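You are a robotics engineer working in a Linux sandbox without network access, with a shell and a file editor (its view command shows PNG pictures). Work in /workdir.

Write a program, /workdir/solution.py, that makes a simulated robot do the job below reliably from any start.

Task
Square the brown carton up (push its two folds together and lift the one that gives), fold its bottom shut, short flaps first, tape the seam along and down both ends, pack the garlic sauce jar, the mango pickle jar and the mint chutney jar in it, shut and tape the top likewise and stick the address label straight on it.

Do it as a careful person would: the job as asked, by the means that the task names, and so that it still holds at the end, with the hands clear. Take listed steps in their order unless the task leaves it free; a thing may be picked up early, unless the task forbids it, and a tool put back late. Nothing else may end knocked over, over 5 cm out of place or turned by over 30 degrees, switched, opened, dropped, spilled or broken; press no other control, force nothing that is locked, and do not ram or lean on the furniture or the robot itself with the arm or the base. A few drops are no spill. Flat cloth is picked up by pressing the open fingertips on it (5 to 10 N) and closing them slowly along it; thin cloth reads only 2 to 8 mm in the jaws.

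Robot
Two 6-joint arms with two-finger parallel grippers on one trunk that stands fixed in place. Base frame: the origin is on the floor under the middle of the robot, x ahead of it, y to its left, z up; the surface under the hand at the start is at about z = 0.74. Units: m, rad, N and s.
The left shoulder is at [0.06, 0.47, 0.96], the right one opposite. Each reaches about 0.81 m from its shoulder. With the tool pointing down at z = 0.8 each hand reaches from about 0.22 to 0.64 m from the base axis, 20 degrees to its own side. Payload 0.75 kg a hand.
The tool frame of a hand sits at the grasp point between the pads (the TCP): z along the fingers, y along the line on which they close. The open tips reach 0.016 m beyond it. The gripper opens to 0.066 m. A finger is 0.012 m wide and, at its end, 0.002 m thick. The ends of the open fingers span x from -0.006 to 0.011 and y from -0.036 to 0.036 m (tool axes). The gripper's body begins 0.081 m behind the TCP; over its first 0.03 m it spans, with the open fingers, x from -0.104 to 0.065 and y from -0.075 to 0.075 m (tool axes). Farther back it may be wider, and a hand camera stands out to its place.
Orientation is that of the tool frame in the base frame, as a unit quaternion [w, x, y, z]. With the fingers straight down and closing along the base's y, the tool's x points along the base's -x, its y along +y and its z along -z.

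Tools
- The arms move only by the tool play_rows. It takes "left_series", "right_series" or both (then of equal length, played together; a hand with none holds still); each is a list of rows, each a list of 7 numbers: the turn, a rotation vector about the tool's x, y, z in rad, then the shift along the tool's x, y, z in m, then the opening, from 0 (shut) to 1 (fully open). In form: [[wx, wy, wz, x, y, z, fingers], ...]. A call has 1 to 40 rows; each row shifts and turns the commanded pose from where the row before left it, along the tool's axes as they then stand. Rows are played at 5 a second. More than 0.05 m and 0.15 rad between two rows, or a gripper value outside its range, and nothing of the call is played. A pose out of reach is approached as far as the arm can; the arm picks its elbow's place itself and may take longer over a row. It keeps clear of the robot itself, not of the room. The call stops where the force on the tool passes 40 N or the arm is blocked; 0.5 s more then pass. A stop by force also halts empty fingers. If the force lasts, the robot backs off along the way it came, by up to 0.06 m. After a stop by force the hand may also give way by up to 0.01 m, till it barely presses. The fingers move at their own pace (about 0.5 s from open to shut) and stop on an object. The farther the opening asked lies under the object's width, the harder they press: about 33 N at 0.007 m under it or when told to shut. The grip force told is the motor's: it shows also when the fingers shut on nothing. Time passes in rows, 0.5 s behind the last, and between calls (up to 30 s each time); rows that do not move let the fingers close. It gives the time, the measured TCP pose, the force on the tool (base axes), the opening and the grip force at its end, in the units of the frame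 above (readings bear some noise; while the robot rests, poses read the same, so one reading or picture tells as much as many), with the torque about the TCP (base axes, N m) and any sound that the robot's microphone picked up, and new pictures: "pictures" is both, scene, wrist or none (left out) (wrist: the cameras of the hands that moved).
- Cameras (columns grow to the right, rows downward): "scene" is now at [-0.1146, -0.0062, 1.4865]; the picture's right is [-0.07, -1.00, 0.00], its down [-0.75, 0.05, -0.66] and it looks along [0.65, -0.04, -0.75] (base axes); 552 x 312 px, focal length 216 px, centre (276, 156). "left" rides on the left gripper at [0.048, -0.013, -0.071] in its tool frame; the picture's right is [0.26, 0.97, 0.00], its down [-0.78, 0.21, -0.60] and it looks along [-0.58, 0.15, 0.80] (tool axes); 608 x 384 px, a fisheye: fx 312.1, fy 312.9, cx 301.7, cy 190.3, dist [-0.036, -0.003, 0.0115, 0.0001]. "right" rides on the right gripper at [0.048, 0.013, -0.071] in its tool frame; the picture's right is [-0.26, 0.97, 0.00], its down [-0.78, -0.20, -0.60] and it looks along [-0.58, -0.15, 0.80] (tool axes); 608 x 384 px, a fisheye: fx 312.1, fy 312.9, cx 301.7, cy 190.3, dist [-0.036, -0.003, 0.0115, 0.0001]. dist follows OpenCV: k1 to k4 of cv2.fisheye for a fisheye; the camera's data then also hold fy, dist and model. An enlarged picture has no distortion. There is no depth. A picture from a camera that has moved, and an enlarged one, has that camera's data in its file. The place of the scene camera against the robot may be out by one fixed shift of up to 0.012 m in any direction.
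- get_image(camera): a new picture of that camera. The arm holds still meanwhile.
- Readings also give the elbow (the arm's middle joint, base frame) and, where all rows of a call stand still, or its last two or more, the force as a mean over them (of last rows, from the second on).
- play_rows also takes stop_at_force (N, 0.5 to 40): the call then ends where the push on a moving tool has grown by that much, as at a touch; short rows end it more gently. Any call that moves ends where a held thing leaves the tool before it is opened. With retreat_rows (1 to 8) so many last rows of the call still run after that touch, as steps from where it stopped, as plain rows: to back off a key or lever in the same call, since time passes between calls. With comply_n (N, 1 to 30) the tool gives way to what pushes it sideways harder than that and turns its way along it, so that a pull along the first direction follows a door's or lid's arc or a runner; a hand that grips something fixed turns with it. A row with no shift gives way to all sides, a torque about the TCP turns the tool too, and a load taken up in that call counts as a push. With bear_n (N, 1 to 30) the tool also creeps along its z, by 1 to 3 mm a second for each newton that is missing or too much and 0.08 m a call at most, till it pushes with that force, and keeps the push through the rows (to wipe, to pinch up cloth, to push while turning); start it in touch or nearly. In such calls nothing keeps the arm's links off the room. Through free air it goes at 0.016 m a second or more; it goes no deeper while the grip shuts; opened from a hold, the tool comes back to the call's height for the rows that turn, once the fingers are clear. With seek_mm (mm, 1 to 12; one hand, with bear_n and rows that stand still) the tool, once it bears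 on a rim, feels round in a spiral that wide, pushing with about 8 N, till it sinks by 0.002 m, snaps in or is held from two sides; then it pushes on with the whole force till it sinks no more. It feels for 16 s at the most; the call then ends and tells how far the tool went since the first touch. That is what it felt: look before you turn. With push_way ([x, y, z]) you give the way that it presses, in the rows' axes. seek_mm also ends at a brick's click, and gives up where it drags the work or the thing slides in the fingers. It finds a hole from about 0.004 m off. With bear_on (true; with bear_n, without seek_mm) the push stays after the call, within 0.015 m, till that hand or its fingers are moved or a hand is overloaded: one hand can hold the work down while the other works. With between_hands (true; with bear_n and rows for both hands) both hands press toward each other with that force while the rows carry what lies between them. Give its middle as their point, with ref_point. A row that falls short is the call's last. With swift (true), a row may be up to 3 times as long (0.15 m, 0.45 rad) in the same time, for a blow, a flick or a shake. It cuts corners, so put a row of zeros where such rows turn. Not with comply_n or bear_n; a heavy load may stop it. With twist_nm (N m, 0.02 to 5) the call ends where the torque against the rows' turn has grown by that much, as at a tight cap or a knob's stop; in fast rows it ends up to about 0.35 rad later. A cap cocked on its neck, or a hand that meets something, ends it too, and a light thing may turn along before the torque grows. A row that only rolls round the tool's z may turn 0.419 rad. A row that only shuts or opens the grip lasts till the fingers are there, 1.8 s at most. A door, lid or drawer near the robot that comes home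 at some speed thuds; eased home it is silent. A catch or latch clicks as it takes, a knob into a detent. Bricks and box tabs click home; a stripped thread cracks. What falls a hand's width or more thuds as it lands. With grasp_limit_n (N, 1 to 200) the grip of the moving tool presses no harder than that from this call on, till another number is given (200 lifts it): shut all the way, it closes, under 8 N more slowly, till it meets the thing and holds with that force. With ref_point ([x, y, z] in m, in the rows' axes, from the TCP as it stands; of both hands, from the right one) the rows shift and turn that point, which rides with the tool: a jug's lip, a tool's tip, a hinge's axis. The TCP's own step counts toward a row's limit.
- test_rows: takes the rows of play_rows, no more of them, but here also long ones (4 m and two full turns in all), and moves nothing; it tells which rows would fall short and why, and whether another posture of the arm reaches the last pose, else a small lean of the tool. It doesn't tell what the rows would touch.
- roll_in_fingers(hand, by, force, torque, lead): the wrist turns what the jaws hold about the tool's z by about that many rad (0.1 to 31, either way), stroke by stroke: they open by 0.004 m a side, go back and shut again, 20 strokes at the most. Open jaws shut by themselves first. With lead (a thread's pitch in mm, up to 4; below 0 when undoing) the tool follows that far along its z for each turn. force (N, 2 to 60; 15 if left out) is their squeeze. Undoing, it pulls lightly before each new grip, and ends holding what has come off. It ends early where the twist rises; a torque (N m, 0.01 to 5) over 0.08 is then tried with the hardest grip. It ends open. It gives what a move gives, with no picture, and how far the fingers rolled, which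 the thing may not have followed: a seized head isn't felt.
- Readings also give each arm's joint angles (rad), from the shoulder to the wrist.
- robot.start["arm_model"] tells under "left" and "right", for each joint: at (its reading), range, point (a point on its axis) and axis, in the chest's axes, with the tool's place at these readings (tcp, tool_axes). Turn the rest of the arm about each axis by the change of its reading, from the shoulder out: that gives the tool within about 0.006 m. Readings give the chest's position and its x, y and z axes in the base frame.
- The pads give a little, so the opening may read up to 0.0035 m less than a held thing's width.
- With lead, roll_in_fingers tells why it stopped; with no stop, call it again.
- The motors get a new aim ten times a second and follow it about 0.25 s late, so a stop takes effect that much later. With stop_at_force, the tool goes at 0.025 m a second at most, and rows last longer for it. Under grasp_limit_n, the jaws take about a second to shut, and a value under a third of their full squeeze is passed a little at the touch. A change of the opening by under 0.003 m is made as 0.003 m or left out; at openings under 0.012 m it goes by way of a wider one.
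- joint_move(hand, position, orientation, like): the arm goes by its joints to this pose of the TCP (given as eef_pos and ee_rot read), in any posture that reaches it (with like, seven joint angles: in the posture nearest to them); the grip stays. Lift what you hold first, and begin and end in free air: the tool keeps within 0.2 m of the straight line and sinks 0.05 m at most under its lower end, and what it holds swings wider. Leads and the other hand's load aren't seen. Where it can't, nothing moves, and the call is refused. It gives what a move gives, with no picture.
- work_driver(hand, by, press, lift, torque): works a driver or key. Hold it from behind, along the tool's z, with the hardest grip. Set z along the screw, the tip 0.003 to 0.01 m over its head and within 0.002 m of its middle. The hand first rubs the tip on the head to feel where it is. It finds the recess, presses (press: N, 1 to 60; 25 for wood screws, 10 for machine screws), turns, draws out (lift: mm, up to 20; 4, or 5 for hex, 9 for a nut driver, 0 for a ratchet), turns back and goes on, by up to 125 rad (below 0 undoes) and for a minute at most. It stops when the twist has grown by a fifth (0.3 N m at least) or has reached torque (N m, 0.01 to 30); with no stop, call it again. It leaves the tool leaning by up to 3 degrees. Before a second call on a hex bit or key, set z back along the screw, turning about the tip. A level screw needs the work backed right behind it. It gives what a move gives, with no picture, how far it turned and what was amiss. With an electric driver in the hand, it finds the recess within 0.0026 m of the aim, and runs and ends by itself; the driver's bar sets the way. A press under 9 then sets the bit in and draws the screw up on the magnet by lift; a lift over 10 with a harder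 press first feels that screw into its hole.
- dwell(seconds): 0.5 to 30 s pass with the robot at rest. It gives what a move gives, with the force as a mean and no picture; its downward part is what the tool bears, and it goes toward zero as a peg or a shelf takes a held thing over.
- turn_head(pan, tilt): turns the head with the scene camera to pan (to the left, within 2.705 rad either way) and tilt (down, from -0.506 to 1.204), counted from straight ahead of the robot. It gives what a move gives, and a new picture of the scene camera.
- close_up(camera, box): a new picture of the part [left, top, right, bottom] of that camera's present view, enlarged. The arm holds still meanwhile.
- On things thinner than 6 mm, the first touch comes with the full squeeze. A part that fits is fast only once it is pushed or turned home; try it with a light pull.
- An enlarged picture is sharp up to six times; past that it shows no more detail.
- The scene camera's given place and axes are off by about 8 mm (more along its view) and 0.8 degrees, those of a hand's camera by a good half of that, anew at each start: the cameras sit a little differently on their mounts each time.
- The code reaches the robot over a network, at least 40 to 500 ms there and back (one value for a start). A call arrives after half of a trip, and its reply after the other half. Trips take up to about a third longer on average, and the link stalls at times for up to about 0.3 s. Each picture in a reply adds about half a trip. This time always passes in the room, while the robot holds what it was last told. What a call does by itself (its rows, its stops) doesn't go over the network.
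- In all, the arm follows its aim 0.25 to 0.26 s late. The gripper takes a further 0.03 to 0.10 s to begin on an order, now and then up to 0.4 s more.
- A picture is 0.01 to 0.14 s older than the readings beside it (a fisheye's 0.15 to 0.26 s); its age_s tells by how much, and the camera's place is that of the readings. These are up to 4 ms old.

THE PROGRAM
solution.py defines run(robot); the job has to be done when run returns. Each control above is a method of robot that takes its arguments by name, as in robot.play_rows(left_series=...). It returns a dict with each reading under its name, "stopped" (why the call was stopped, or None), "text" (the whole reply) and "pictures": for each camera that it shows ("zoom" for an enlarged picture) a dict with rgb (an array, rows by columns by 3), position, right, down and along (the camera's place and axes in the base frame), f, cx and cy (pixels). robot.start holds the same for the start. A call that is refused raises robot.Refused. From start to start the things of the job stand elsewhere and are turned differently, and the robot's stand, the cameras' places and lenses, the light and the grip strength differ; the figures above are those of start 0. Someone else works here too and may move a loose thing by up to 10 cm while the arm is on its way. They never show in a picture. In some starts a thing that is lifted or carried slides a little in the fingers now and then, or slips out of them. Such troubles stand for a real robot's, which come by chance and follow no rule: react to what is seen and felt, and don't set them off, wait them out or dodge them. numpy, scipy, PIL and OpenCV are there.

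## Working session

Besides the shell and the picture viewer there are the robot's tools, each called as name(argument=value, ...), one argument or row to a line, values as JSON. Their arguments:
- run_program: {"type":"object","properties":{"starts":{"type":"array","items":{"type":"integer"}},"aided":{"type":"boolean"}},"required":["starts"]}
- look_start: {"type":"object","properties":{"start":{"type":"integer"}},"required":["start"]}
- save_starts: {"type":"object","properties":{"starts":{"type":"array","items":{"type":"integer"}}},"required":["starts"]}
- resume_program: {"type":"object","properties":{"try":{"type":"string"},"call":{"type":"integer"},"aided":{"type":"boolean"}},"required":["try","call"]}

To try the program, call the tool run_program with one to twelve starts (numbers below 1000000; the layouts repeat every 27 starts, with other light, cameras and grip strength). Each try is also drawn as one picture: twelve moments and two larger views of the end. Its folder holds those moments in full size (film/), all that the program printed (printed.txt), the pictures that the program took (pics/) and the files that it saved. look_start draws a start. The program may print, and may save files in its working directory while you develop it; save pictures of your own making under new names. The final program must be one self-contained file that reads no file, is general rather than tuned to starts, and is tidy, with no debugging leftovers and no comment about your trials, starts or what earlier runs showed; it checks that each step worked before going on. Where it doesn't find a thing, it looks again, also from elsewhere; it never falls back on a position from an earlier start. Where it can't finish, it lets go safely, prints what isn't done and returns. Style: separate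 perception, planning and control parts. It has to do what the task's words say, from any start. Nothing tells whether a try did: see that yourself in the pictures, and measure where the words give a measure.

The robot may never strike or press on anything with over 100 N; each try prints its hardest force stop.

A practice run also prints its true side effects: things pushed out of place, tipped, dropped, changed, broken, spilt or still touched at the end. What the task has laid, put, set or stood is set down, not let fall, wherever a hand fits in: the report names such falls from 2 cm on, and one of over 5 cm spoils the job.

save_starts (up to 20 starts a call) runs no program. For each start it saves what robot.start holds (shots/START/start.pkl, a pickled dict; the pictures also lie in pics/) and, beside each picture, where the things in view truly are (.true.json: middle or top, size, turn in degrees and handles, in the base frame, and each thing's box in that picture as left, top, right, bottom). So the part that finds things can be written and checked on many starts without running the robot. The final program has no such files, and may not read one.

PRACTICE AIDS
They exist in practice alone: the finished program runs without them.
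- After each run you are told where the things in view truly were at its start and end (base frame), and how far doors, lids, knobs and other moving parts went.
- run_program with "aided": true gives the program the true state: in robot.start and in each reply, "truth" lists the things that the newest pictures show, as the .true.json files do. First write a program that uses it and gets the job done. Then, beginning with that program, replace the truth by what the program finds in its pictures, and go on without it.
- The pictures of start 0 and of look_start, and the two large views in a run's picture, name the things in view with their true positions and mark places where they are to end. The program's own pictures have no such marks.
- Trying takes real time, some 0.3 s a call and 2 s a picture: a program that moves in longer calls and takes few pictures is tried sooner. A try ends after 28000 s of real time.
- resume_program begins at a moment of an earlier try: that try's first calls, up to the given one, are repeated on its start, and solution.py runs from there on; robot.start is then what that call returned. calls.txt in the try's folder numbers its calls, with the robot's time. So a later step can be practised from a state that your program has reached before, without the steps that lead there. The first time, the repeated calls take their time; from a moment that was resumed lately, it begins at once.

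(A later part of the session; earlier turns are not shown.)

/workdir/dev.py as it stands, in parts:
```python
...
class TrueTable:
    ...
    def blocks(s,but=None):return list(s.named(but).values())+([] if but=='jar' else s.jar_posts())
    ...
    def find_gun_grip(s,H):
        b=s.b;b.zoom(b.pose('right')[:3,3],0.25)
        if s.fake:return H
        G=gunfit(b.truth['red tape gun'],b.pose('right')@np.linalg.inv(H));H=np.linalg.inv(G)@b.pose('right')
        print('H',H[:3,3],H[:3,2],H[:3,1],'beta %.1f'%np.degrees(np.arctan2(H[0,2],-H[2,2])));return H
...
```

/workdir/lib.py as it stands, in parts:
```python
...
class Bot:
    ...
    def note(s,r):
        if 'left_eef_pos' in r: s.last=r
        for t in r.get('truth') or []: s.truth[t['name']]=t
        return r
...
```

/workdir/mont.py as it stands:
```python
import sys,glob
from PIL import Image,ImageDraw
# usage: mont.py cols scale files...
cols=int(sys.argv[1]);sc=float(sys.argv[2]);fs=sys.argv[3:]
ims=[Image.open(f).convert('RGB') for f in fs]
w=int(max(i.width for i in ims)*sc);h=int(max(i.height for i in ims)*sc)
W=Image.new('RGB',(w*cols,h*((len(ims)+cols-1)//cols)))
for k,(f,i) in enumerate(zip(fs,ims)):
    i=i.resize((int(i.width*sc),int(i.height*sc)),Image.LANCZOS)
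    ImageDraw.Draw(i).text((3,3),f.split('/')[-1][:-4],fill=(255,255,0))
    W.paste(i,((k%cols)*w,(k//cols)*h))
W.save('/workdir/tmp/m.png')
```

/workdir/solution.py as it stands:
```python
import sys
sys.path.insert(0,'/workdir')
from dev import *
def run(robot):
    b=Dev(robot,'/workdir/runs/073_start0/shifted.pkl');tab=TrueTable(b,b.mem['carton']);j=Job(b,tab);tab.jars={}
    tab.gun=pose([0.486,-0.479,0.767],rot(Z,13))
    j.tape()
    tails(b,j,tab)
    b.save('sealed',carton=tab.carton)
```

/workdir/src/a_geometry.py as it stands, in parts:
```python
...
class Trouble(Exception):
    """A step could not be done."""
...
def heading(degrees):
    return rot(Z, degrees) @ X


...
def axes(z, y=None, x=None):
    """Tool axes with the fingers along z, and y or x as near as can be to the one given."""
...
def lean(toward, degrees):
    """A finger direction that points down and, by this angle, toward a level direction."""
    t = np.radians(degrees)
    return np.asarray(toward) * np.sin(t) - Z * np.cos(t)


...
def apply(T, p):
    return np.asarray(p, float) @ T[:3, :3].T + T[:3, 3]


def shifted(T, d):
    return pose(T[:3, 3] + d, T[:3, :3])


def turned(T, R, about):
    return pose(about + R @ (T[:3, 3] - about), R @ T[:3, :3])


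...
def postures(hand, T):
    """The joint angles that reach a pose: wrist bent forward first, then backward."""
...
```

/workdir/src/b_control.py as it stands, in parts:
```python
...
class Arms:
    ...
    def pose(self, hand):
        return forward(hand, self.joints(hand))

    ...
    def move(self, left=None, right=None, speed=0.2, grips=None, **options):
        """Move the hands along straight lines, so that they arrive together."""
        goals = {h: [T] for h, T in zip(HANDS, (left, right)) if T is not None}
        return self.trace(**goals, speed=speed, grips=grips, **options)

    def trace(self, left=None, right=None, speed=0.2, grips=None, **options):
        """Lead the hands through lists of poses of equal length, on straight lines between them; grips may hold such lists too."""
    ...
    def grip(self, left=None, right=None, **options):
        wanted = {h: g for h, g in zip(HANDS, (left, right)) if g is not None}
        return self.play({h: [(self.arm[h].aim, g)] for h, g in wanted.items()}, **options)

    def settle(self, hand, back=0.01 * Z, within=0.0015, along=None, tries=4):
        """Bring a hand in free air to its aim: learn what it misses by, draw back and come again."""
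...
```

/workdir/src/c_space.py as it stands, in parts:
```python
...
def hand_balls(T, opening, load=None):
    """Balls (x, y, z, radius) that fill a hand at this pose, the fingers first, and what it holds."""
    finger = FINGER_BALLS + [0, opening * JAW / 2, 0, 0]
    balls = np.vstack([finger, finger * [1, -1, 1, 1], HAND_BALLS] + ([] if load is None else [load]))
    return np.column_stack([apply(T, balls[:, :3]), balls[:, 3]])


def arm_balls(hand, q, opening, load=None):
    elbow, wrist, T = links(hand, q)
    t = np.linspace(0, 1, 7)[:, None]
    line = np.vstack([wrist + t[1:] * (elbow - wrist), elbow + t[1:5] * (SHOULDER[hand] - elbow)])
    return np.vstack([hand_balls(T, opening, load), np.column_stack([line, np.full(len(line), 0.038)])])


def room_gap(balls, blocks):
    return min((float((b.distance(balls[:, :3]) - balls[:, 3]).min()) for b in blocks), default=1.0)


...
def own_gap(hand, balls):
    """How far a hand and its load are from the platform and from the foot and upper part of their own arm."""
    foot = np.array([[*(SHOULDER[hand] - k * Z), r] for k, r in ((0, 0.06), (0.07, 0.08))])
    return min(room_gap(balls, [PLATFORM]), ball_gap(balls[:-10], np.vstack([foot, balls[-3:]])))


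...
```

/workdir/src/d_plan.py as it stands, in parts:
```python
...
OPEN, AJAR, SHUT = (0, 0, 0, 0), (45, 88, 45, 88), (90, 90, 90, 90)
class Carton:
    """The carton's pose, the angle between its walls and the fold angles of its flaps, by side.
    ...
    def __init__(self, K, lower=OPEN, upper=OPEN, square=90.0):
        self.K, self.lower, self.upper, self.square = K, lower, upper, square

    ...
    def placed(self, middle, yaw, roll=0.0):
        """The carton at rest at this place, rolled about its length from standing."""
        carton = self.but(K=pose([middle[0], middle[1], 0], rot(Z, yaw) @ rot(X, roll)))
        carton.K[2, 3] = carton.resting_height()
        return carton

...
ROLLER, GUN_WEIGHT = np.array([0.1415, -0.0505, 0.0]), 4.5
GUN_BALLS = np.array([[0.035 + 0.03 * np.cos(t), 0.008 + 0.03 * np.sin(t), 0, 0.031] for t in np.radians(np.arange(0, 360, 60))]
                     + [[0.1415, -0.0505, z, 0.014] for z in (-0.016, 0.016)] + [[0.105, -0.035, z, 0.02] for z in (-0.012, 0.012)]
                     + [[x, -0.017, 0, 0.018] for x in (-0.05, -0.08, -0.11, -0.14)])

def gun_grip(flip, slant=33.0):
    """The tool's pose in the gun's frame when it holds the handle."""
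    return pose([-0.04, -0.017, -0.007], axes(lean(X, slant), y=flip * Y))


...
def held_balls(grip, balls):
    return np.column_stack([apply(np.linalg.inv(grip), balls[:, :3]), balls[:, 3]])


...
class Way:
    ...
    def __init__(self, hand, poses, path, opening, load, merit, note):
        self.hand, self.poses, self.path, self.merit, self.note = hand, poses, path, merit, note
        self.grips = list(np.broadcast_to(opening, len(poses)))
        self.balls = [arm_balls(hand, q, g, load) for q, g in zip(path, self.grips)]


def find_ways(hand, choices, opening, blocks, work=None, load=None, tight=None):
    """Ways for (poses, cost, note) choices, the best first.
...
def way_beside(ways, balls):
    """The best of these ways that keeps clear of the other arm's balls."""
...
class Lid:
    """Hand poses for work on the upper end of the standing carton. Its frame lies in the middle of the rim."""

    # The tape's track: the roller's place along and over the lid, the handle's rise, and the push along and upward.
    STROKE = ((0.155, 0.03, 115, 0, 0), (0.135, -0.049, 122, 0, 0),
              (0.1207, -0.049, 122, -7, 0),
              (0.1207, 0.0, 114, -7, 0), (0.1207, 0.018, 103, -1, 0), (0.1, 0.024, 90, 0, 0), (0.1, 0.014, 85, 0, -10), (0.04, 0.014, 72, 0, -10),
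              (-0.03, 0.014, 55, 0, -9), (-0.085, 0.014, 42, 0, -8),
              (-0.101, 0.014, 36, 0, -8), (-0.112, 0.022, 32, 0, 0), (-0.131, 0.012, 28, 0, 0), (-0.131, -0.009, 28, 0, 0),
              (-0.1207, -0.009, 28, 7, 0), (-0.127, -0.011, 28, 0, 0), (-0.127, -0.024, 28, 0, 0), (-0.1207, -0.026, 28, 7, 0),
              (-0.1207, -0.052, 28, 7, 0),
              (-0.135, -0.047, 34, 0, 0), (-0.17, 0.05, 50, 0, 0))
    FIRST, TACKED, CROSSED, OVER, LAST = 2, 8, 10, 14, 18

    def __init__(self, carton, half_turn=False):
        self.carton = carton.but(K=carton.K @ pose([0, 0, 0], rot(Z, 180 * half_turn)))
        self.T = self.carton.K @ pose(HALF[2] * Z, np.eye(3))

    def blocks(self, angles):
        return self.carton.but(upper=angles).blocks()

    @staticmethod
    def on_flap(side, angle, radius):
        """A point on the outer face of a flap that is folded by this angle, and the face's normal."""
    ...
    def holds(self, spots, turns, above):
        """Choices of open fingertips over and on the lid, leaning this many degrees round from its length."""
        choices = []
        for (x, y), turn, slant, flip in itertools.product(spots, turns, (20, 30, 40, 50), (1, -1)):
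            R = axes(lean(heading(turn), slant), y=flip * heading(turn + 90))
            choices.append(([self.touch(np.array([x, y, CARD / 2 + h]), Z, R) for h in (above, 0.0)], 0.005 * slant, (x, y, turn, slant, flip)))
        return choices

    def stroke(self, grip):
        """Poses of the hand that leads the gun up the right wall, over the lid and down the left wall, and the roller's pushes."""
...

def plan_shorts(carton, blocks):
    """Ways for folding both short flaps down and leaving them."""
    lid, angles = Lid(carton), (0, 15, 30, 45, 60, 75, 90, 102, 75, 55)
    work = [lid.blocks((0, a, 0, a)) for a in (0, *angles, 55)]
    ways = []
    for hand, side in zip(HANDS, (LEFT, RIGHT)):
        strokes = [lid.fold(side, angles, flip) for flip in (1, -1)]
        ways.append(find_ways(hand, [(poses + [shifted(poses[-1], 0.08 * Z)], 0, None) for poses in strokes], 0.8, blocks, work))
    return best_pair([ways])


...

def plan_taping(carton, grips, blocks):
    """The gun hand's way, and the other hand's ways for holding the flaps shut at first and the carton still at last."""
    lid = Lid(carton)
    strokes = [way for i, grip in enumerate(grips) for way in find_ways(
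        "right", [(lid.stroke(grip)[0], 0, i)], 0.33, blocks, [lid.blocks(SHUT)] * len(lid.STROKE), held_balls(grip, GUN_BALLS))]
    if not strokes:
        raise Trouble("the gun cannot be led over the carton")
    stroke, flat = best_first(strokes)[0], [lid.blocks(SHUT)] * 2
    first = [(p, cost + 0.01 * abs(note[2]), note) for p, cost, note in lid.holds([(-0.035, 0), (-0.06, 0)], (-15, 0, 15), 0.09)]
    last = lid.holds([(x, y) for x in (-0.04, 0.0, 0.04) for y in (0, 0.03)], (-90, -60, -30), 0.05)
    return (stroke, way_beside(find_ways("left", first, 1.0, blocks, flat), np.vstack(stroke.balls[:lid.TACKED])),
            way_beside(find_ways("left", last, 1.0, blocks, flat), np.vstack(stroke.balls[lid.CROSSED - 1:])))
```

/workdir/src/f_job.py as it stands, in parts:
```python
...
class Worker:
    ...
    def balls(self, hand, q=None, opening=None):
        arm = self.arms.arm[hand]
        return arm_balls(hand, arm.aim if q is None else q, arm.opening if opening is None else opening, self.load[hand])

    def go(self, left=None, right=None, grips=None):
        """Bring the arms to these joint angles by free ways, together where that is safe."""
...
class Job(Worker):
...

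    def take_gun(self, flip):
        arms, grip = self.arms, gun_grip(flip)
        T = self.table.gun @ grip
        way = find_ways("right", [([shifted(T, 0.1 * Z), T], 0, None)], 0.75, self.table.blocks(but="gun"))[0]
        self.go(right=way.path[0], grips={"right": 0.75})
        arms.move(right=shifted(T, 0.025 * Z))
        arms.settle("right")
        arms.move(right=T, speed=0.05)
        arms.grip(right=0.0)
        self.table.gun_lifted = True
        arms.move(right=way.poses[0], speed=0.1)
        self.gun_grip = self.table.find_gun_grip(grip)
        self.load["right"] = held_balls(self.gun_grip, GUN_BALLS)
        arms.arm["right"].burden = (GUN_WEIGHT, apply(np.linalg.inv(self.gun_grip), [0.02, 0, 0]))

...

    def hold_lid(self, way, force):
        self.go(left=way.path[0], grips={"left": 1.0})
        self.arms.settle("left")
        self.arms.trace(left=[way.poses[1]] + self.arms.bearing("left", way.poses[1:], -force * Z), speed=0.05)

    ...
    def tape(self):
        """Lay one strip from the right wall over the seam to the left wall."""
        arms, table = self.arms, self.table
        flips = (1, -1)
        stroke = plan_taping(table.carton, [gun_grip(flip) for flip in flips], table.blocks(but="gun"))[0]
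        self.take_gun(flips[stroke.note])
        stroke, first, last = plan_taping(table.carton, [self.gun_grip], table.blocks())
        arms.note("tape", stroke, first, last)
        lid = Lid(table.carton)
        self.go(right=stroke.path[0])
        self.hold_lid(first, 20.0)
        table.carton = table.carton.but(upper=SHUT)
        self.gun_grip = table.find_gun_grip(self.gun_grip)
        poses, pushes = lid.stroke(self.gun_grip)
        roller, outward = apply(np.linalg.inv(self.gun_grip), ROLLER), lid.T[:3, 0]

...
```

```bash
cd /workdir && cat > tmp/reach9.py <<'E'
import sys
sys.path.insert(0,'/workdir')
from dev import *
from multiprocessing import Pool
def f(a):
    x,y,yaw,top,flip,slant=a
    c=Carton(np.eye(4),SHUT if top else OPEN,AJAR).placed((x,y),yaw);lid=Lid(c);g=gun_grip(flip,slant)
    w=find_ways('right',[(lid.stroke(g)[0],0,0)],0.33,[],[lid.blocks(SHUT)]*len(lid.STROKE),held_balls(g,GUN_BALLS))
    if not w:return '    .    '
    try:s,a,b=plan_taping(c,[g],[])
    except Trouble:return '%2d  x  x '%(w[0].merit*10)
    return '%2d %2d %2d '%(s.merit*10,a.merit*10,b.merit*10)
if __name__=='__main__':
  with Pool(2) as P:
   for top,flip in((1,-1),(1,1),(0,-1),(0,1)):
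    print('top',top,'flip',flip)
    for yaw in(-60,-50,-40,-30):
        print(yaw,' || '.join('|'.join(P.map(f,[(x,y,yaw,top,flip,35.5) for y in(-0.08,-0.12,-0.16,-0.20)])) for x in(0.36,0.40,0.44)))
E
time python3 tmp/reach9.py
```

```text
top 1 flip -1
-60     .    |    .    | 5  x  x |    .     ||     .    |    .    | 5  x  x |    .     ||     .    |    .    | 7  x  x |    .    
-50  5  6  6 |    .    |    .    |    .     ||  5  6  1 |    .    |    .    |    .     ||  5  6 -5 |    .    |    .    |    .    
-40     .    |    .    |    .    |    .     ||     .    |    .    |    .    |    .     ||  5  8  1 | 5  8 -3 |    .    |    .    
-30  0  7  8 |    .    |    .    | 0  7  0  ||     .    |    .    | 5  8  1 | 5  x  x  ||     .    |    .    | 3  7 -4 | 3  x  x 
top 1 flip 1
-60     .    |    .    |    .    |    .     ||     .    |    .    |    .    |    .     ||     .    |    .    |    .    |    .    
-50     .    |    .    |    .    |    .     ||     .    |    .    |    .    |    .     ||     .    |    .    |    .    |    .    
-40     .    |    .    |    .    |    .     ||     .    |    .    |    .    |    .     ||     .    |    .    |    .    |    .    
-30     .    |    .    |    .    | 0  7  0  ||     .    |    .    | 5  8  1 | 5  x  x  ||     .    |    .    | 3  7 -4 | 3  x  x 
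top 0 flip -1
-60     .    |    .    |10  x  x |10  x  x  ||     .    |    .    | 9  x  x |10  x  x  ||     .    |    .    | 8  x  x |10  x  x 
-50     .    |10  8  1 |10  x  x |10  x  x  ||  0  7  1 |10  x  x |10  x  x |10  x  x  ||     .    |10  x  x |10  x  x |10  x  x 
-40 10  8  7 |10  8  3 |10  8  0 |10  x  x  || 10  8  3 |10  8  1 |10  x  x |10  x  x  || 10  8  1 |10  x  x |10  x  x |    .    
-30 10  8  7 |10  8  7 |    .    |    .     ||  6  8  7 |    .    |    .    |    .     ||     .    |    .    |    .    |    .    
top 0 flip 1
-60     .    |    .    |    .    |    .     ||     .    |    .    |    .    |    .     ||     .    |    .    |    .    |    .    
-50     .    |    .    |    .    |    .     ||     .    |    .    |    .    |    .     ||     .    |    .    |    .    |    .    
-40     .    |    .    |    .    |    .     ||     .    |    .    |    .    |    .     ||     .    |    .    |    .    |    .    
-30     .    |    .    |    .    |    .     ||     .    |    .    |    .    |    .     ||     .    |    .    |    .    |    .    
real	0m19.128s
user	0m22.763s
sys	0m4.504s
```

```bash
cd /workdir && cat > tmp/reach10.py <<'E'
import sys
sys.path.insert(0,'/workdir')
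from dev import *
def show(x,y,yaw,top,flip,slant):
    c=Carton(np.eye(4),SHUT if top else OPEN,AJAR).placed((x,y),yaw);lid=Lid(c);g=gun_grip(flip,slant);P=lid.stroke(g)[0]
    print((x,y,yaw,top,flip,slant))
    for k,T in zip(lid.STROKE,P):
        q=postures('right',T)
        if k in lid.STROKE[:11]+lid.STROKE[14:15]+lid.STROKE[18:]:print(k[:3],q[0].round(2) if q else None)
show(0.40,-0.12,-42,1,-1,35.5);show(0.40,-0.12,-42,0,-1,35.5);show(0.40,-0.12,-42,1,-1,46)
E
python3 tmp/reach10.py
```

```text
(0.4, -0.12, -42, 1, -1, 35.5)
(0.155, 0.03, 115) [ 0.06  0.43  1.41  1.08  1.01 -1.03]
(0.135, -0.049, 122) [ 0.04  0.58  1.51  1.26  0.99 -1.24]
(0.1207, -0.049, 122) [ 0.06  0.55  1.56  1.29  0.97 -1.26]
(0.1207, 0.0, 114) [ 0.12  0.37  1.6   1.16  0.89 -1.16]
(0.1207, 0.018, 103) [ 0.21  0.22  1.67  1.03  0.74 -1.12]
(0.1, 0.024, 90) [ 0.41  0.06  1.81  0.8   0.49 -1.  ]
(0.1, 0.014, 85) [ 0.48  0.04  1.87  0.71  0.38 -0.96]
(0.04, 0.014, 72) [ 0.84 -0.02  1.97 -0.71  0.28  0.44]
(-0.03, 0.014, 55) [ 1.27  0.12  1.9  -1.32  0.73  1.  ]
(-0.085, 0.014, 42) [ 1.51  0.35  1.71 -1.37  1.04  0.98]
(-0.101, 0.014, 36) [ 1.58  0.46  1.61 -1.39  1.15  0.94]
(-0.1207, -0.009, 28) [ 1.65  0.65  1.49 -1.43  1.26  0.92]
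(-0.1207, -0.052, 28) [ 1.65  0.73  1.5  -1.47  1.25  1.02]
(-0.135, -0.047, 34) [ 1.64  0.66  1.51 -1.42  1.2   1.04]
(-0.17, 0.05, 50) [ 1.6   0.38  1.43 -1.17  1.13  0.84]
(0.4, -0.12, -42, 0, -1, 35.5)
(0.155, 0.03, 115) [ 0.06  0.39  1.25  0.98  1.12 -0.83]
(0.135, -0.049, 122) [ 0.04  0.48  1.43  1.16  1.05 -1.04]
(0.1207, -0.049, 122) [ 0.06  0.45  1.49  1.18  1.03 -1.05]
(0.1207, 0.0, 114) [ 0.12  0.3   1.46  1.03  0.99 -0.93]
(0.1207, 0.018, 103) [ 0.21  0.17  1.51  0.86  0.87 -0.88]
(0.1, 0.024, 90) [ 0.41  0.02  1.64  0.58  0.66 -0.74]
(0.1, 0.014, 85) [ 0.48 -0.01  1.7   0.46  0.57 -0.68]
(0.04, 0.014, 72) [ 0.84 -0.08  1.8  -0.41  0.48  0.11]
(-0.03, 0.014, 55) [ 1.27  0.05  1.75 -1.1   0.81  0.7 ]
(-0.085, 0.014, 42) [ 1.51  0.27  1.59 -1.26  1.09  0.76]
(-0.101, 0.014, 36) [ 1.58  0.37  1.51 -1.31  1.19  0.74]
(-0.1207, -0.009, 28) [ 1.65  0.54  1.43 -1.38  1.29  0.75]
(-0.1207, -0.052, 28) [ 1.65  0.6   1.47 -1.42  1.27  0.86]
(-0.135, -0.047, 34) [ 1.64  0.54  1.46 -1.35  1.23  0.86]
(-0.17, 0.05, 50) [ 1.6   0.35  1.25 -1.09  1.22  0.63]
(0.4, -0.12, -42, 1, -1, 46)
(0.155, 0.03, 115) [ 0.07  0.5   1.21  0.86  1.18 -0.82]
(0.135, -0.049, 122) [ 0.05  0.63  1.34  1.01  1.11 -1.  ]
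(0.1207, -0.049, 122) [ 0.08  0.6   1.39  1.02  1.08 -1.02]
(0.1207, 0.0, 114) [ 0.13  0.42  1.42  0.9   1.04 -0.91]
(0.1207, 0.018, 103) [ 0.23  0.27  1.51  0.73  0.91 -0.84]
(0.1, 0.024, 90) [ 0.43  0.11  1.66  0.44  0.69 -0.65]
(0.1, 0.014, 85) [ 0.5   0.08  1.72  0.3   0.6  -0.55]
(0.04, 0.014, 72) [ 0.87  0.02  1.82 -0.48  0.56  0.21]
(-0.03, 0.014, 55) [ 1.28  0.18  1.74 -1.03  0.9   0.74]
(-0.085, 0.014, 42) [ 1.51  0.42  1.53 -1.16  1.19  0.79]
(-0.101, 0.014, 36) [ 1.58  0.53  1.42 -1.2   1.3   0.77]
(-0.1207, -0.009, 28) [ 1.65  0.73  1.28 -1.26  1.41  0.77]
(-0.1207, -0.052, 28) [ 1.65  0.8   1.3  -1.28  1.38  0.85]
(-0.135, -0.047, 34) [ 1.64  0.73  1.32 -1.22  1.34  0.86]
(-0.17, 0.05, 50) [ 1.59  0.48  1.21 -1.    1.31  0.67]
```

```bash
cd /workdir && python3 - <<'E'
s=open('src/d_plan.py').read()
a=s.index("    STROKE = (");b=s.index("    def __init__(self, carton, half_turn")
s=s[:a]+'''    STROKE = ((0.155, 0.03, 115, 0, 0), (0.135, -0.049, 122, 0, 0),
              (0.1207, -0.049, 122, -7, 0),
              (0.1207, 0.0, 114, -7, 0), (0.1207, 0.018, 103, -1, 0), (0.1, 0.024, 90, 0, 0), (0.1, 0.014, 85, 0, -10),
              (0.08, 0.014, 81, 0, -10), (0.06, 0.014, 76, 0, -10), (0.04, 0.014, 72, 0, -10),
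              (0.01, 0.014, 65, 0, -9), (-0.03, 0.014, 55, 0, -9), (-0.085, 0.014, 42, 0, -8),
              (-0.101, 0.014, 36, 0, -8), (-0.112, 0.022, 32, 0, 0), (-0.131, 0.012, 28, 0, 0), (-0.131, -0.009, 28, 0, 0),
              (-0.1207, -0.009, 28, 7, 0), (-0.127, -0.011, 28, 0, 0), (-0.127, -0.024, 28, 0, 0), (-0.1207, -0.026, 28, 7, 0),
              (-0.1207, -0.052, 28, 7, 0),
              (-0.135, -0.047, 34, 0, 0), (-0.17, 0.05, 50, 0, 0))
    FIRST, TACKED, CROSSED, OVER, LAST = 2, 10, 13, 17, 21

'''+s[b:]
s=s.replace("""    last = lid.holds([(x, y) for x in (-0.04, 0.0, 0.04) for y in (0, 0.03)], (-90, -60, -30), 0.05)""","""    last = lid.holds([(x, y) for x in (-0.04, 0.0, 0.03) for y in (0.02, 0.05)], (-110, -90, -70, -50), 0.04)""")
s=s.replace("(20, 30, 40, 50), (1, -1)):\n            R = axes(lean(heading(turn)","(25, 40, 50, 60), (1, -1)):\n            R = axes(lean(heading(turn)")
open('src/d_plan.py','w').write(s)
s=open('tmp/reach9.py').read()
s=s.replace("for top,flip in((1,-1),(1,1),(0,-1),(0,1)):","for top,flip,sl in((1,-1,36),(1,-1,42),(0,-1,36),(0,-1,42)):").replace("flip,35.5","flip,sl").replace("print('top',top,'flip',flip)","print('top',top,'slant',sl)")
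open('tmp/reach9.py','w').write(s)
E
time python3 tmp/reach9.py
```

```text
top 1 slant 36
-60     .    |    .    | 5  x  x | 5  x  x  ||     .    |    .    | 5  x  x | 5  x  x  ||     .    |    .    | 7  x  x | 7  x  x 
-50  5  6  8 | 5  8  7 | 5  8  3 | 5  8 -2  ||  5  6  6 | 5  8  3 | 5  8 -2 | 5  x  x  ||  5  6  3 | 5  6 -2 | 5  x  x | 5  x  x 
-40  3  8  8 | 3  8  8 | 3  8  7 | 3  8  3  ||  5  8  8 | 5  8  7 | 5  8  3 | 5  7 -1  ||  5  8  7 | 5  8  3 | 5  8  0 |    .    
-30  0  7  8 | 0  7  8 |    .    |    .     ||  5  8  8 | 5  8  8 |    .    |    .     ||     .    | 1  8  7 |    .    | 3  6 -1 
top 1 slant 42
-60     .    |    .    | 6  x  x | 6  x  x  ||     .    |    .    | 6  x  x | 6  x  x  ||     .    |    .    | 7  x  x |10  x  x 
-50     .    | 6  7  7 | 6  7  3 | 6  7 -2  ||     .    | 6  7  3 | 6  7 -2 | 6  x  x  ||     .    | 6  6 -2 | 6  x  x | 6  x  x 
-40  3  7  8 | 3  7  8 | 3  7  7 | 3  7  3  ||  6  7  8 | 6  7  7 | 6  7  3 | 6  7 -1  ||  6  7  7 | 6  7  3 | 6  7  0 | 6  x  x 
-30  0  7  8 | 0  7  8 | 0  7  8 | 0  6  6  ||  6  7  8 | 6  7  8 | 6  7  7 | 6  6  3  ||     .    |    .    |    .    |    .    
top 0 slant 36
-60     .    |    .    | 9  6 -6 |10  x  x  ||     .    |    .    | 9  x  x |10  x  x  ||     .    |    .    | 7  x  x |10  x  x 
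-50     .    |10  8  7 |10  8  3 |10  7 -2  ||     .    |10  8  3 |10  8 -1 |10  x  x  ||     .    |10  6 -2 |10  x  x |10  x  x 
-40 10  8  8 |10  8  7 |10  8  7 |10  7  3  || 10  8  7 |10  8  7 |10  8  3 |10  7  0  || 10  8  7 |10  8  3 |10  7  0 |10  x  x 
-30 10  8  8 |10  8  8 |10  7  7 |10  7  7  ||  5  8  8 | 7  8  7 | 8  7  7 | 8  6  3  ||     .    |    .    |    .    |    .    
top 0 slant 42
-60     .    |    .    | 0  6 -6 |10  x  x  ||     .    |    .    |    .    |10  x  x  ||     .    |    .    |    .    |10  x  x 
-50     .    | 7  7  7 |10  7  3 |10  7 -2  ||     .    | 7  7  3 |10  7 -1 |10  x  x  ||     .    | 6  6 -2 |10  x  x |10  x  x 
-40 10  7  8 |10  7  7 |10  7  7 |10  7  3  || 10  7  7 |10  7  7 |10  7  3 |10  7  0  ||  4  7  7 | 6  7  3 | 6  7  0 | 5  x  x 
-30 10  7  8 |10  7  8 |10  7  7 |10  7  7  ||     .    |    .    | 0  7  7 | 0  6  3  ||     .    |    .    |    .    |    .    
real	1m7.271s
user	1m30.592s
sys	0m28.931s
```

```bash
cd /workdir && sed -i 's/def gun_grip(flip, slant=33.0)/def gun_grip(flip, slant=35.0)/' src/d_plan.py && sed -i 's/flips = (1, -1)/flips = (-1,)/' src/f_job.py && time python3 fake.py 0 runs/073_start0/shifted.pkl | cut -c1-120
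```

```text
Traceback (most recent call last):
  File "/workdir/fake.py", line 52, in <module>
    runpy.run_path('/workdir/solution.py')['run'](f);print('dry run ok: t=%.0f calls=%d'%(f.t,f.calls))
    ~~~~~~~~~~~~~~~~~~~~~~~~~~~~~~~~~~~~~~~~~~~~~^^^
  File "/workdir/solution.py", line 7, in run
    j.tape()
    ~~~~~~^^
  File "/workdir/src/f_job.py", line 220, in tape
    self.take_gun(flips[stroke.note])
    ~~~~~~~~~~~~~^^^^^^^^^^^^^^^^^^^^
  File "/workdir/src/f_job.py", line 185, in take_gun
    way = find_ways("right", [([shifted(T, 0.1 * Z), T], 0, None)], 0.75, self.table.blocks(but="gun"))[0]
          ~~~~~~~~~~~~~~~~~~~~~~~~~~~~~~~~~~~~~~~~~~~~~~~~~~~~~~~~~~~~~~~~~~~~~~~~~~~~~~~~~~~~~~~~~~~~~^^^
IndexError: list index out of range

real	0m1.889s
user	0m1.593s
sys	0m0.415s
```

```bash
cd /workdir && cat > tmp/reach11.py <<'E'
import sys
sys.path.insert(0,'/workdir')
from dev import *
for pos in([0.486,-0.479],[0.40,-0.40]):
  for yaw in range(-30,31,6):
    T=pose([*pos,0.767],rot(Z,yaw))@gun_grip(-1,35)
    print(pos,yaw,[q.round(2) for q in postures('right',T)],[q.round(2)[3:] for q in postures('right',shifted(T,0.1*Z))], 'table %.3f'%room_gap(hand_balls(T,0.75)[FINGERS:],[TABLE_TOP]),'own %.3f'%own_gap('right',arm_balls('right',postures('right',T)[0],0.75)))
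E
python3 tmp/reach11.py; grep -l "tape gun" shots/*/pics/*.true.json | wc -l; ls tmp/*.pkl
```

```text
[0.486, -0.479] -30 [array([ 0.19,  0.45,  2.34, -1.88,  0.4 , -0.62]), array([ 0.19,  0.45,  2.34,  1.26, -0.4 ,  2.52])] [array([-1.07,  0.44, -1.5 ]), array([ 2.07, -0.44,  1.64])] table 0.041 own 0.127
[0.486, -0.479] -24 [array([ 0.14,  0.44,  2.37, -2.13,  0.36, -0.51]), array([ 0.14,  0.44,  2.37,  1.02, -0.36,  2.63])] [array([-1.1 ,  0.35, -1.6 ]), array([ 2.04, -0.35,  1.54])] table 0.041 own 0.121
[0.486, -0.479] -18 [array([ 0.08,  0.43,  2.39, -2.4 ,  0.33, -0.39]), array([ 0.08,  0.43,  2.39,  0.74, -0.33,  2.76])] [array([-1.09,  0.25, -1.74]), array([ 2.05, -0.25,  1.4 ])] table 0.041 own 0.117
[0.486, -0.479] -12 [array([ 0.02,  0.42,  2.4 , -2.69,  0.31, -0.24]), array([ 0.02,  0.42,  2.4 ,  0.45, -0.31,  2.9 ])] [array([-0.97,  0.16, -1.98]), array([ 2.17, -0.16,  1.16])] table 0.041 own 0.114
[0.486, -0.479] -6 [array([-0.04,  0.42,  2.4 , -3.01,  0.3 , -0.07]), array([-0.04,  0.42,  2.4 ,  0.13, -0.3 ,  3.07])] [array([-0.46,  0.09, -2.62]), array([ 2.68, -0.09,  0.52])] table 0.041 own 0.114
[0.486, -0.479] 0 [array([-0.1 ,  0.43,  2.4 ,  2.95,  0.29,  0.1 ]), array([-0.1 ,  0.43,  2.4 , -0.19, -0.29, -3.04])] [array([0.59, 0.1 , 2.48]), array([-2.55, -0.1 , -0.67])] table 0.041 own 0.116
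[0.486, -0.479] 6 [array([-0.15,  0.43,  2.38,  2.63,  0.3 ,  0.28]), array([-0.15,  0.43,  2.38, -0.51, -0.3 , -2.86])] [array([0.97, 0.18, 1.96]), array([-2.17, -0.18, -1.18])] table 0.041 own 0.118
[0.486, -0.479] 12 [array([-0.2 ,  0.44,  2.35,  2.32,  0.32,  0.45]), array([-0.2 ,  0.44,  2.35, -0.82, -0.32, -2.69])] [array([1.06, 0.27, 1.75]), array([-2.08, -0.27, -1.39])] table 0.041 own 0.122
[0.486, -0.479] 18 [array([-0.25,  0.45,  2.32,  2.04,  0.35,  0.59]), array([-0.25,  0.45,  2.32, -1.1 , -0.35, -2.55])] [array([1.06, 0.36, 1.63]), array([-2.08, -0.36, -1.51])] table 0.041 own 0.127
[0.486, -0.479] 24 [array([-0.29,  0.47,  2.28,  1.8 ,  0.39,  0.71]), array([-0.29,  0.47,  2.28, -1.34, -0.39, -2.43])] [array([1.04, 0.45, 1.54]), array([-2.1 , -0.45, -1.6 ])] table 0.041 own 0.135
[0.486, -0.479] 30 [array([-0.32,  0.49,  2.23,  1.59,  0.44,  0.8 ]), array([-0.32,  0.49,  2.23, -1.55, -0.44, -2.34])] [array([1.  , 0.54, 1.47]), array([-2.14, -0.54, -1.68])] table 0.041 own 0.144
[0.4, -0.4] -30 [array([ 0.59,  0.39,  2.52, -1.68,  0.54, -0.41]), array([ 0.59,  0.39,  2.52,  1.46, -0.54,  2.73])] [array([-1.04,  0.64, -1.17]), array([ 2.1 , -0.64,  1.97])] table 0.041 own 0.041
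[0.4, -0.4] -24 [array([ 0.55,  0.37,  2.57, -1.89,  0.52, -0.34]), array([ 0.55,  0.37,  2.57,  1.25, -0.52,  2.8 ])] [array([-1.11,  0.56, -1.23]), array([ 2.03, -0.56,  1.91])] table 0.041 own 0.035
[0.4, -0.4] -18 [array([ 0.5 ,  0.36,  2.61, -2.11,  0.51, -0.26]), array([ 0.5 ,  0.36,  2.61,  1.03, -0.51,  2.88])] [array([-1.18,  0.47, -1.3 ]), array([ 1.97, -0.47,  1.84])] table 0.041 own 0.031
[0.4, -0.4] -12 [array([ 0.43,  0.35,  2.64, -2.34,  0.5 , -0.18]), array([ 0.43,  0.35,  2.64,  0.8 , -0.5 ,  2.96])] [array([-1.24,  0.37, -1.37]), array([ 1.9 , -0.37,  1.77])] table 0.041 own 0.028
[0.4, -0.4] -6 [array([ 0.36,  0.35,  2.66, -2.58,  0.5 , -0.12]), array([ 0.36,  0.35,  2.66,  0.56, -0.5 ,  3.02])] [array([-1.3 ,  0.27, -1.47]), array([ 1.84, -0.27,  1.68])] table 0.041 own 0.028
[0.4, -0.4] 0 [array([ 0.28,  0.35,  2.68, -2.81,  0.5 , -0.07]), array([ 0.28,  0.35,  2.68,  0.33, -0.5 ,  3.08])] [array([-1.32,  0.16, -1.59]), array([ 1.82, -0.16,  1.55])] table 0.041 own 0.030
[0.4, -0.4] 6 [array([ 0.19,  0.35,  2.68, -3.03,  0.5 , -0.02]), array([ 0.19,  0.35,  2.68,  0.11, -0.5 ,  3.12])] [array([-1.14,  0.06, -1.93]), array([ 2.  , -0.06,  1.21])] table 0.041 own 0.032
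[0.4, -0.4] 12 [array([0.11, 0.35, 2.68, 3.02, 0.49, 0.02]), array([ 0.11,  0.35,  2.68, -0.12, -0.49, -3.12])] [array([1.17, 0.06, 1.89]), array([-1.97, -0.06, -1.25])] table 0.041 own 0.036
[0.4, -0.4] 18 [array([0.03, 0.35, 2.66, 2.79, 0.49, 0.08]), array([ 0.03,  0.35,  2.66, -0.35, -0.49, -3.06])] [array([1.31, 0.17, 1.6 ]), array([-1.83, -0.17, -1.55])] table 0.041 own 0.041
[0.4, -0.4] 24 [array([-0.04,  0.36,  2.63,  2.56,  0.48,  0.14]), array([-0.04,  0.36,  2.63, -0.58, -0.48, -3.  ])] [array([1.29, 0.27, 1.48]), array([-1.86, -0.27, -1.66])] table 0.041 own 0.049
[0.4, -0.4] 30 [array([-0.1 ,  0.36,  2.6 ,  2.32,  0.48,  0.23]), array([-0.1 ,  0.36,  2.6 , -0.82, -0.48, -2.92])] [array([1.23, 0.36, 1.4 ]), array([-1.91, -0.36, -1.74])] table 0.041 own 0.058
0
tmp/cal.pkl
tmp/calfit.pkl
tmp/cross.pkl
tmp/down.pkl
tmp/edges.pkl
tmp/far.pkl
tmp/flipped.pkl
tmp/folded.pkl
tmp/half.pkl
tmp/held.pkl
tmp/hooked.pkl
tmp/laid.pkl
tmp/log.pkl
tmp/long.pkl
tmp/longs.pkl
tmp/more.pkl
tmp/moved.pkl
tmp/near.pkl
tmp/packed.pkl
tmp/rolled.pkl
tmp/shifted.pkl
tmp/shorts.pkl
tmp/slid.pkl
tmp/squared.pkl
tmp/stood.pkl
tmp/taped.pkl
tmp/top.pkl
tmp/upright.pkl
```

```bash
cd /workdir && python3 - <<'E'
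s=open('src/d_plan.py').read()
s=s.replace('''def gun_grip(flip, slant=35.0):
    """The tool's pose in the gun's frame when it holds the handle."""
    return pose([-0.04, -0.017, -0.007], axes(lean(X, slant), y=flip * Y))
''','''GUN_GRIP = pose([-0.04, -0.017, -0.007], axes(lean(X, 35), y=-Y))
''')
s=s.replace('''def plan_shorts(''','''def plan_gun(gun, grip, blocks):
    """The right hand's way down to the gun's handle; a little askew where the wrist would be at its end."""
    choices = []
    for askew in (0, -4, 4, -8, 8, -12, 12):
        T = gun @ grip
        T = turned(T, rot(Z, askew), T[:3, 3])
        above = turned(T, rot(gun[:3, 1], -18), T[:3, 3])
        choices.append(([shifted(above, 0.11 * Z), shifted(T, 0.03 * Z), T], 0.03 * abs(askew), askew))
    ways = find_ways("right", choices, 0.75, blocks)
    if not ways:
        raise Trouble("the tape gun's place is out of reach")
    return ways[0]


def plan_shorts(''')
a=s.index('def plan_taping');
s=s[:a]+'''def plan_taping(carton, grip, blocks):
    """The gun hand's way, and the other hand's ways for holding the flaps shut at first and the carton still at last."""
    lid = Lid(carton)
    flat = lid.blocks(SHUT)
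    strokes = find_ways("right", [(lid.stroke(grip)[0], 0, None)], 0.33, blocks, [flat] * len(lid.STROKE), held_balls(grip, GUN_BALLS))
    if not strokes:
        raise Trouble("the gun cannot be led over the carton")
    stroke = strokes[0]
    first = [(p, cost + 0.01 * abs(note[2]), note) for p, cost, note in lid.holds([(-0.035, 0), (-0.06, 0)], (-15, 0, 15), 0.09)]
    last = lid.holds([(x, y) for x in (-0.04, 0.0, 0.03) for y in (0.02, 0.05)], (-110, -90, -70, -50), 0.04)
    return (stroke, way_beside(find_ways("left", first, 1.0, blocks, [flat] * 2), np.vstack(stroke.balls[:lid.TACKED])),
            way_beside(find_ways("left", last, 1.0, blocks, [flat] * 2), np.vstack(stroke.balls[lid.CROSSED - 1:])))
'''
open('src/d_plan.py','w').write(s)
s=open('src/f_job.py').read()
a=s.index('    def take_gun');b=s.index('    def hold_lid')
s=s[:a]+'''    def take_gun(self):
        arms = self.arms
        way = plan_gun(self.table.gun, GUN_GRIP, self.table.blocks(but="gun"))
        arms.note("gun", way)
        self.go(right=way.path[0], grips={"right": 0.75})
        arms.move(right=way.poses[1])
        arms.settle("right")
        arms.move(right=way.poses[2], speed=0.05)
        arms.grip(right=0.0)
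        self.table.gun_lifted = True
        arms.arm["right"].burden = (GUN_WEIGHT, apply(np.linalg.inv(GUN_GRIP), [0.02, 0, 0]))
        arms.trace(right=way.poses[1::-1], speed=0.1)
        self.gun_grip = self.table.find_gun_grip(GUN_GRIP)
        self.load["right"] = held_balls(self.gun_grip, GUN_BALLS)

    def return_gun(self):
        arms = self.arms
        way = plan_gun(self.table.gun, self.table.find_gun_grip(self.gun_grip), self.table.blocks())
        self.go(right=way.path[0])
        arms.move(right=way.poses[1], speed=0.1)
        arms.move(right=way.poses[2], speed=0.04)
        arms.arm["right"].burden = None
        arms.move(right=way.poses[2])
        arms.grip(right=0.75)
        self.load["right"], self.table.gun_lifted = None, False
        arms.trace(right=way.poses[1::-1], speed=0.1)

'''+s[b:]
a=s.index("        flips = (-1,)");b=s.index('        arms.note("tape"')
s=s[:a]+'''        self.take_gun()
        stroke, first, last = plan_taping(table.carton, self.gun_grip, table.blocks())
'''+s[b:]
open('src/f_job.py','w').write(s)
E
time python3 fake.py 0 runs/073_start0/shifted.pkl | cut -c1-120
```

```text
gun [(0, 0.76)]
tape [(None, 0.49), ((-0.06, 0, 0, 40, -1), 0.8), ((0.03, 0.05, -50, 60, 1), 0.46)]
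1 read [135.   3. -43.] t6 0.00 0.0 [] [0.439, -0.086] -43.0
2 read [102.  -0. -41.] t6 0.00 0.0 [] [0.439, -0.086] -43.0
2 read [ 95.  -0. -38.] t6 0.00 0.0 [] [0.439, -0.086] -43.0
2 read [ 88.  -1. -34.] t6 0.00 0.0 [] [0.439, -0.086] -43.0
3 read [41. -6.  4.] t6 0.00 0.0 [] [0.439, -0.086] -43.0
10 read [-90.  -1.   4.] t6 0.00 0.0 [] [0.439, -0.086] -43.0
13 read [-128.    3.   -3.] t6 0.00 0.0 [] [0.439, -0.086] -43.0
17 read [-106.   -2.   -0.] t6 0.00 0.0 [] [0.439, -0.086] -43.0
18 read [-106.   -3.  -17.] t6 0.00 0.0 [] [0.439, -0.086] -43.0
21 read [-106.   -3.  -44.] t6 0.00 0.0 [] [0.439, -0.086] -43.0
21 read [-100.   -4.  -41.] t6 0.00 0.0 [] [0.439, -0.086] -43.0
21 read [-95.  -6. -38.] t6 0.00 0.0 [] [0.439, -0.086] -43.0
22 read [-170.    2.   52.] t6 0.00 0.0 [] [0.439, -0.086] -43.0
saved sealed t 124.2
dry run ok: t=124 calls=41
real	0m2.658s
user	0m2.343s
sys	0m0.278s
```

resume_program(
  try="073_start0",
  call=381,
  aided=true,
)

```text
start 0: the program ran to its end; ended at 851 s after 50 calls; force stops 0; side effects: none; picture: runs/074_start0/film.png
truly, at the start (base frame, m): brown carton middle [0.442, -0.068, 0.742], turned -69.0 degrees; garlic sauce jar middle [0.42, 0.348, 0.782], turned -90.0 degrees; brown carton inside top [0.401, -0.085, 0.813], turned -69.0 degrees; mango pickle jar middle [0.42, 0.268, 0.782], turned -90.0 degrees; mint chutney jar middle [0.42, 0.188, 0.782], turned -90.0 degrees; address label middle [0.56, 0.224, 0.815], turned -101.0 degrees; brown carton left bottom flap middle [0.353, -0.066, 0.748], turned to 0.0 degrees (shut 90.0, open 0.0); brown carton front bottom flap middle [0.362, -0.1, 0.742], turned to 0.0 degrees (shut 90.0, open 0.0); brown carton left wall middle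 [0.429, -0.036, 0.748], turned to 2.0 degrees (shut 90.0, open 0.0); brown carton left top flap middle [0.506, -0.006, 0.748], turned to 0.0 degrees (shut 90.0, open 0.0); brown carton front top flap middle [0.523, -0.037, 0.742], turned to 0.0 degrees (shut 90.0, open 0.0); brown carton back bottom flap middle [0.413, -0.23, 0.751], turned to 0.0 degrees (shut 90.0, open 0.0); brown carton back wall middle [0.493, -0.199, 0.751], turned to 178.0 degrees (shut 90.0, open 0.0); preserves board middle [0.42, 0.268, 0.744], turned -90.0 degrees; brown carton back top flap middle [0.574, -0.167, 0.751], turned to 0.0 degrees (shut 90.0, open 0.0); label feeder middle [0.592, 0.217, 0.777], turned -101.0 degrees
truly, at the end (base frame, m): brown carton middle [0.437, -0.084, 0.792], turned -43.0 degrees; address label middle [0.56, 0.224, 0.815], turned -101.0 degrees; striped tea towel middle [0.016, 0.63, 0.987], its own corners [[0.157, 0.637, 0.862], [-0.118, 0.643, 0.861], [-0.118, 0.621, 0.87], [0.156, 0.625, 0.869]], 6% lying open; brown carton back top flap middle [0.367, -0.166, 0.843], turned to 90.1 degrees (shut 90.0, open 0.0); brown carton back wall middle [0.343, -0.192, 0.792], turned to 92.3 degrees (shut 90.0, open 0.0); brown carton right top flap middle [0.441, -0.188, 0.839], turned to 90.0 degrees (shut 90.0, open 0.0); preserves board middle [0.42, 0.268, 0.744], turned -90.0 degrees; red tape gun middle [0.49, -0.468, 0.769], turned 13.0 degrees; brown carton right wall middle [0.468, -0.211, 0.792], turned to 87.7 degrees (shut 90.0, open 0.0); brown carton left top flap middle [0.339, -0.088, 0.839], turned to 90.0 degrees (shut 90.0, open 0.0); brown carton front top flap middle [0.413, -0.11, 0.843], turned to 90.3 degrees (shut 90.0, open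 0.0); brown carton right bottom flap middle [0.441, -0.188, 0.745], turned to 89.7 degrees (shut 90.0, open 0.0)
truly, parts that move: brown carton left bottom flap turns from 90 (shut) to 0 (open) degrees: 0 at the start, 0 to 89.7 on the way, 89.7 at the end; brown carton front bottom flap turns from 90 (shut) to 0 (open) degrees: 0 at the start, 0 to 90.1 on the way, 90 at the end; brown carton left wall turns from 90 (shut) to 0 (open) degrees: 2 at the start, 2 to 87.7 on the way, 87.7 at the end; brown carton left top flap turns from 90 (shut) to 0 (open) degrees: 0 at the start, 0 to 94.4 on the way, 90 at the end; brown carton front top flap turns from 90 (shut) to 0 (open) degrees: 0 at the start, -0.2 to 90.3 on the way, 90.3 at the end; brown carton back bottom flap turns from 90 (shut) to 0 (open) degrees: 0 at the start, 0 to 0 on the way, 0 at the end; brown carton back wall turns from 90 (shut) to 0 (open) degrees: 178 at the start, 92.3 to 178 on the way, 92.3 at the end; brown carton back top flap turns from 90 (shut) to 0 (open) degrees: 0 at the start, -0.5 to 90.3 on the way, 90.1 at the end
gun [(0, 0.76)]
H [-0.0434 -0.015  -0.0092] [ 0.596  -0.0236 -0.8026] [-0.0045 -0.9996  0.0261] beta 36.6
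tape [(None, 0.7), ((-0.06, 0, 0, 40, -1), 0.8), ((0.03, 0.05, -50, 60, 1), 0.46)]
H [-0.0443 -0.0191 -0.011 ] [ 0.5993 -0.0031 -0.8005] [ 0.0029 -1.      0.0061] beta 36.8
1 read [137.   0. -50.] true [137.  -2. -50.] beta 36.5 t6 -0.15 0.0219 [] [0.437, -0.084] -43.0
2 read [117.  -2. -48.] true [119.  -4. -50.] beta 36.4 t6 -0.71 0.0219 ['rip'] [0.437, -0.084] -43.0
3 read [40. -4. 11.] true [61. -4. 15.] beta 37.2 t6 -0.12 0.0235 ['rip', 'rip', 'rip'] [0.437, -0.084] -43.0
10 read [-88.  -2.   6.] true [-74.  -3.  15.] beta 37.4 t6 -0.14 0.0232 ['rip', 'rip', 'rip', 'rip'] [0.437, -0.084] -43.0
13 read [-131.   -1.   -8.] true [-129.   -2.  -11.] beta 37.4 t6 0.29 0.0219 [] [0.437, -0.084] -43.0
17 read [-121.   -4.   -6.] true [-124.   -2.  -14.] beta 38.4 t6 0.74 0.0221 ['snap', 'rip'] [0.437, -0.084] -43.0
18 read [-119.   -2.  -20.] true [-124.   -1.  -31.] beta 38.3 t6 0.75 0.0224 ['rip'] [0.437, -0.084] -43.0
21 read [-118.   -1.  -45.] true [-123.   -0.  -56.] beta 38.2 t6 0.65 0.0224 ['rip', 'snap', 'rip'] [0.437, -0.084] -43.0
22 read [-169.    1.   49.] true [-177.    1.   41.] beta 38.3 t6 0.19 0.0224 ['snap'] [0.437, -0.084] -43.0
H [-0.0464 -0.0152 -0.0138] [ 0.6196  0.029  -0.7844] [ 0.0521 -0.9986  0.0042] beta 38.3
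carton moved by [-2.  3. -0.] yaw -0.4 turn 0.5
    sq=87.7 bt=90.1 ft=90.3 lt=90 rt=90 C[0.437, -0.084, 0.792] y-43 t90
saved sealed t 851.1
```

```bash
cd /workdir && python3 mont.py 3 0.7 $(ls runs/074_start0/pics/*zoom*.png | tail -3)
```

```text
(no output)
```

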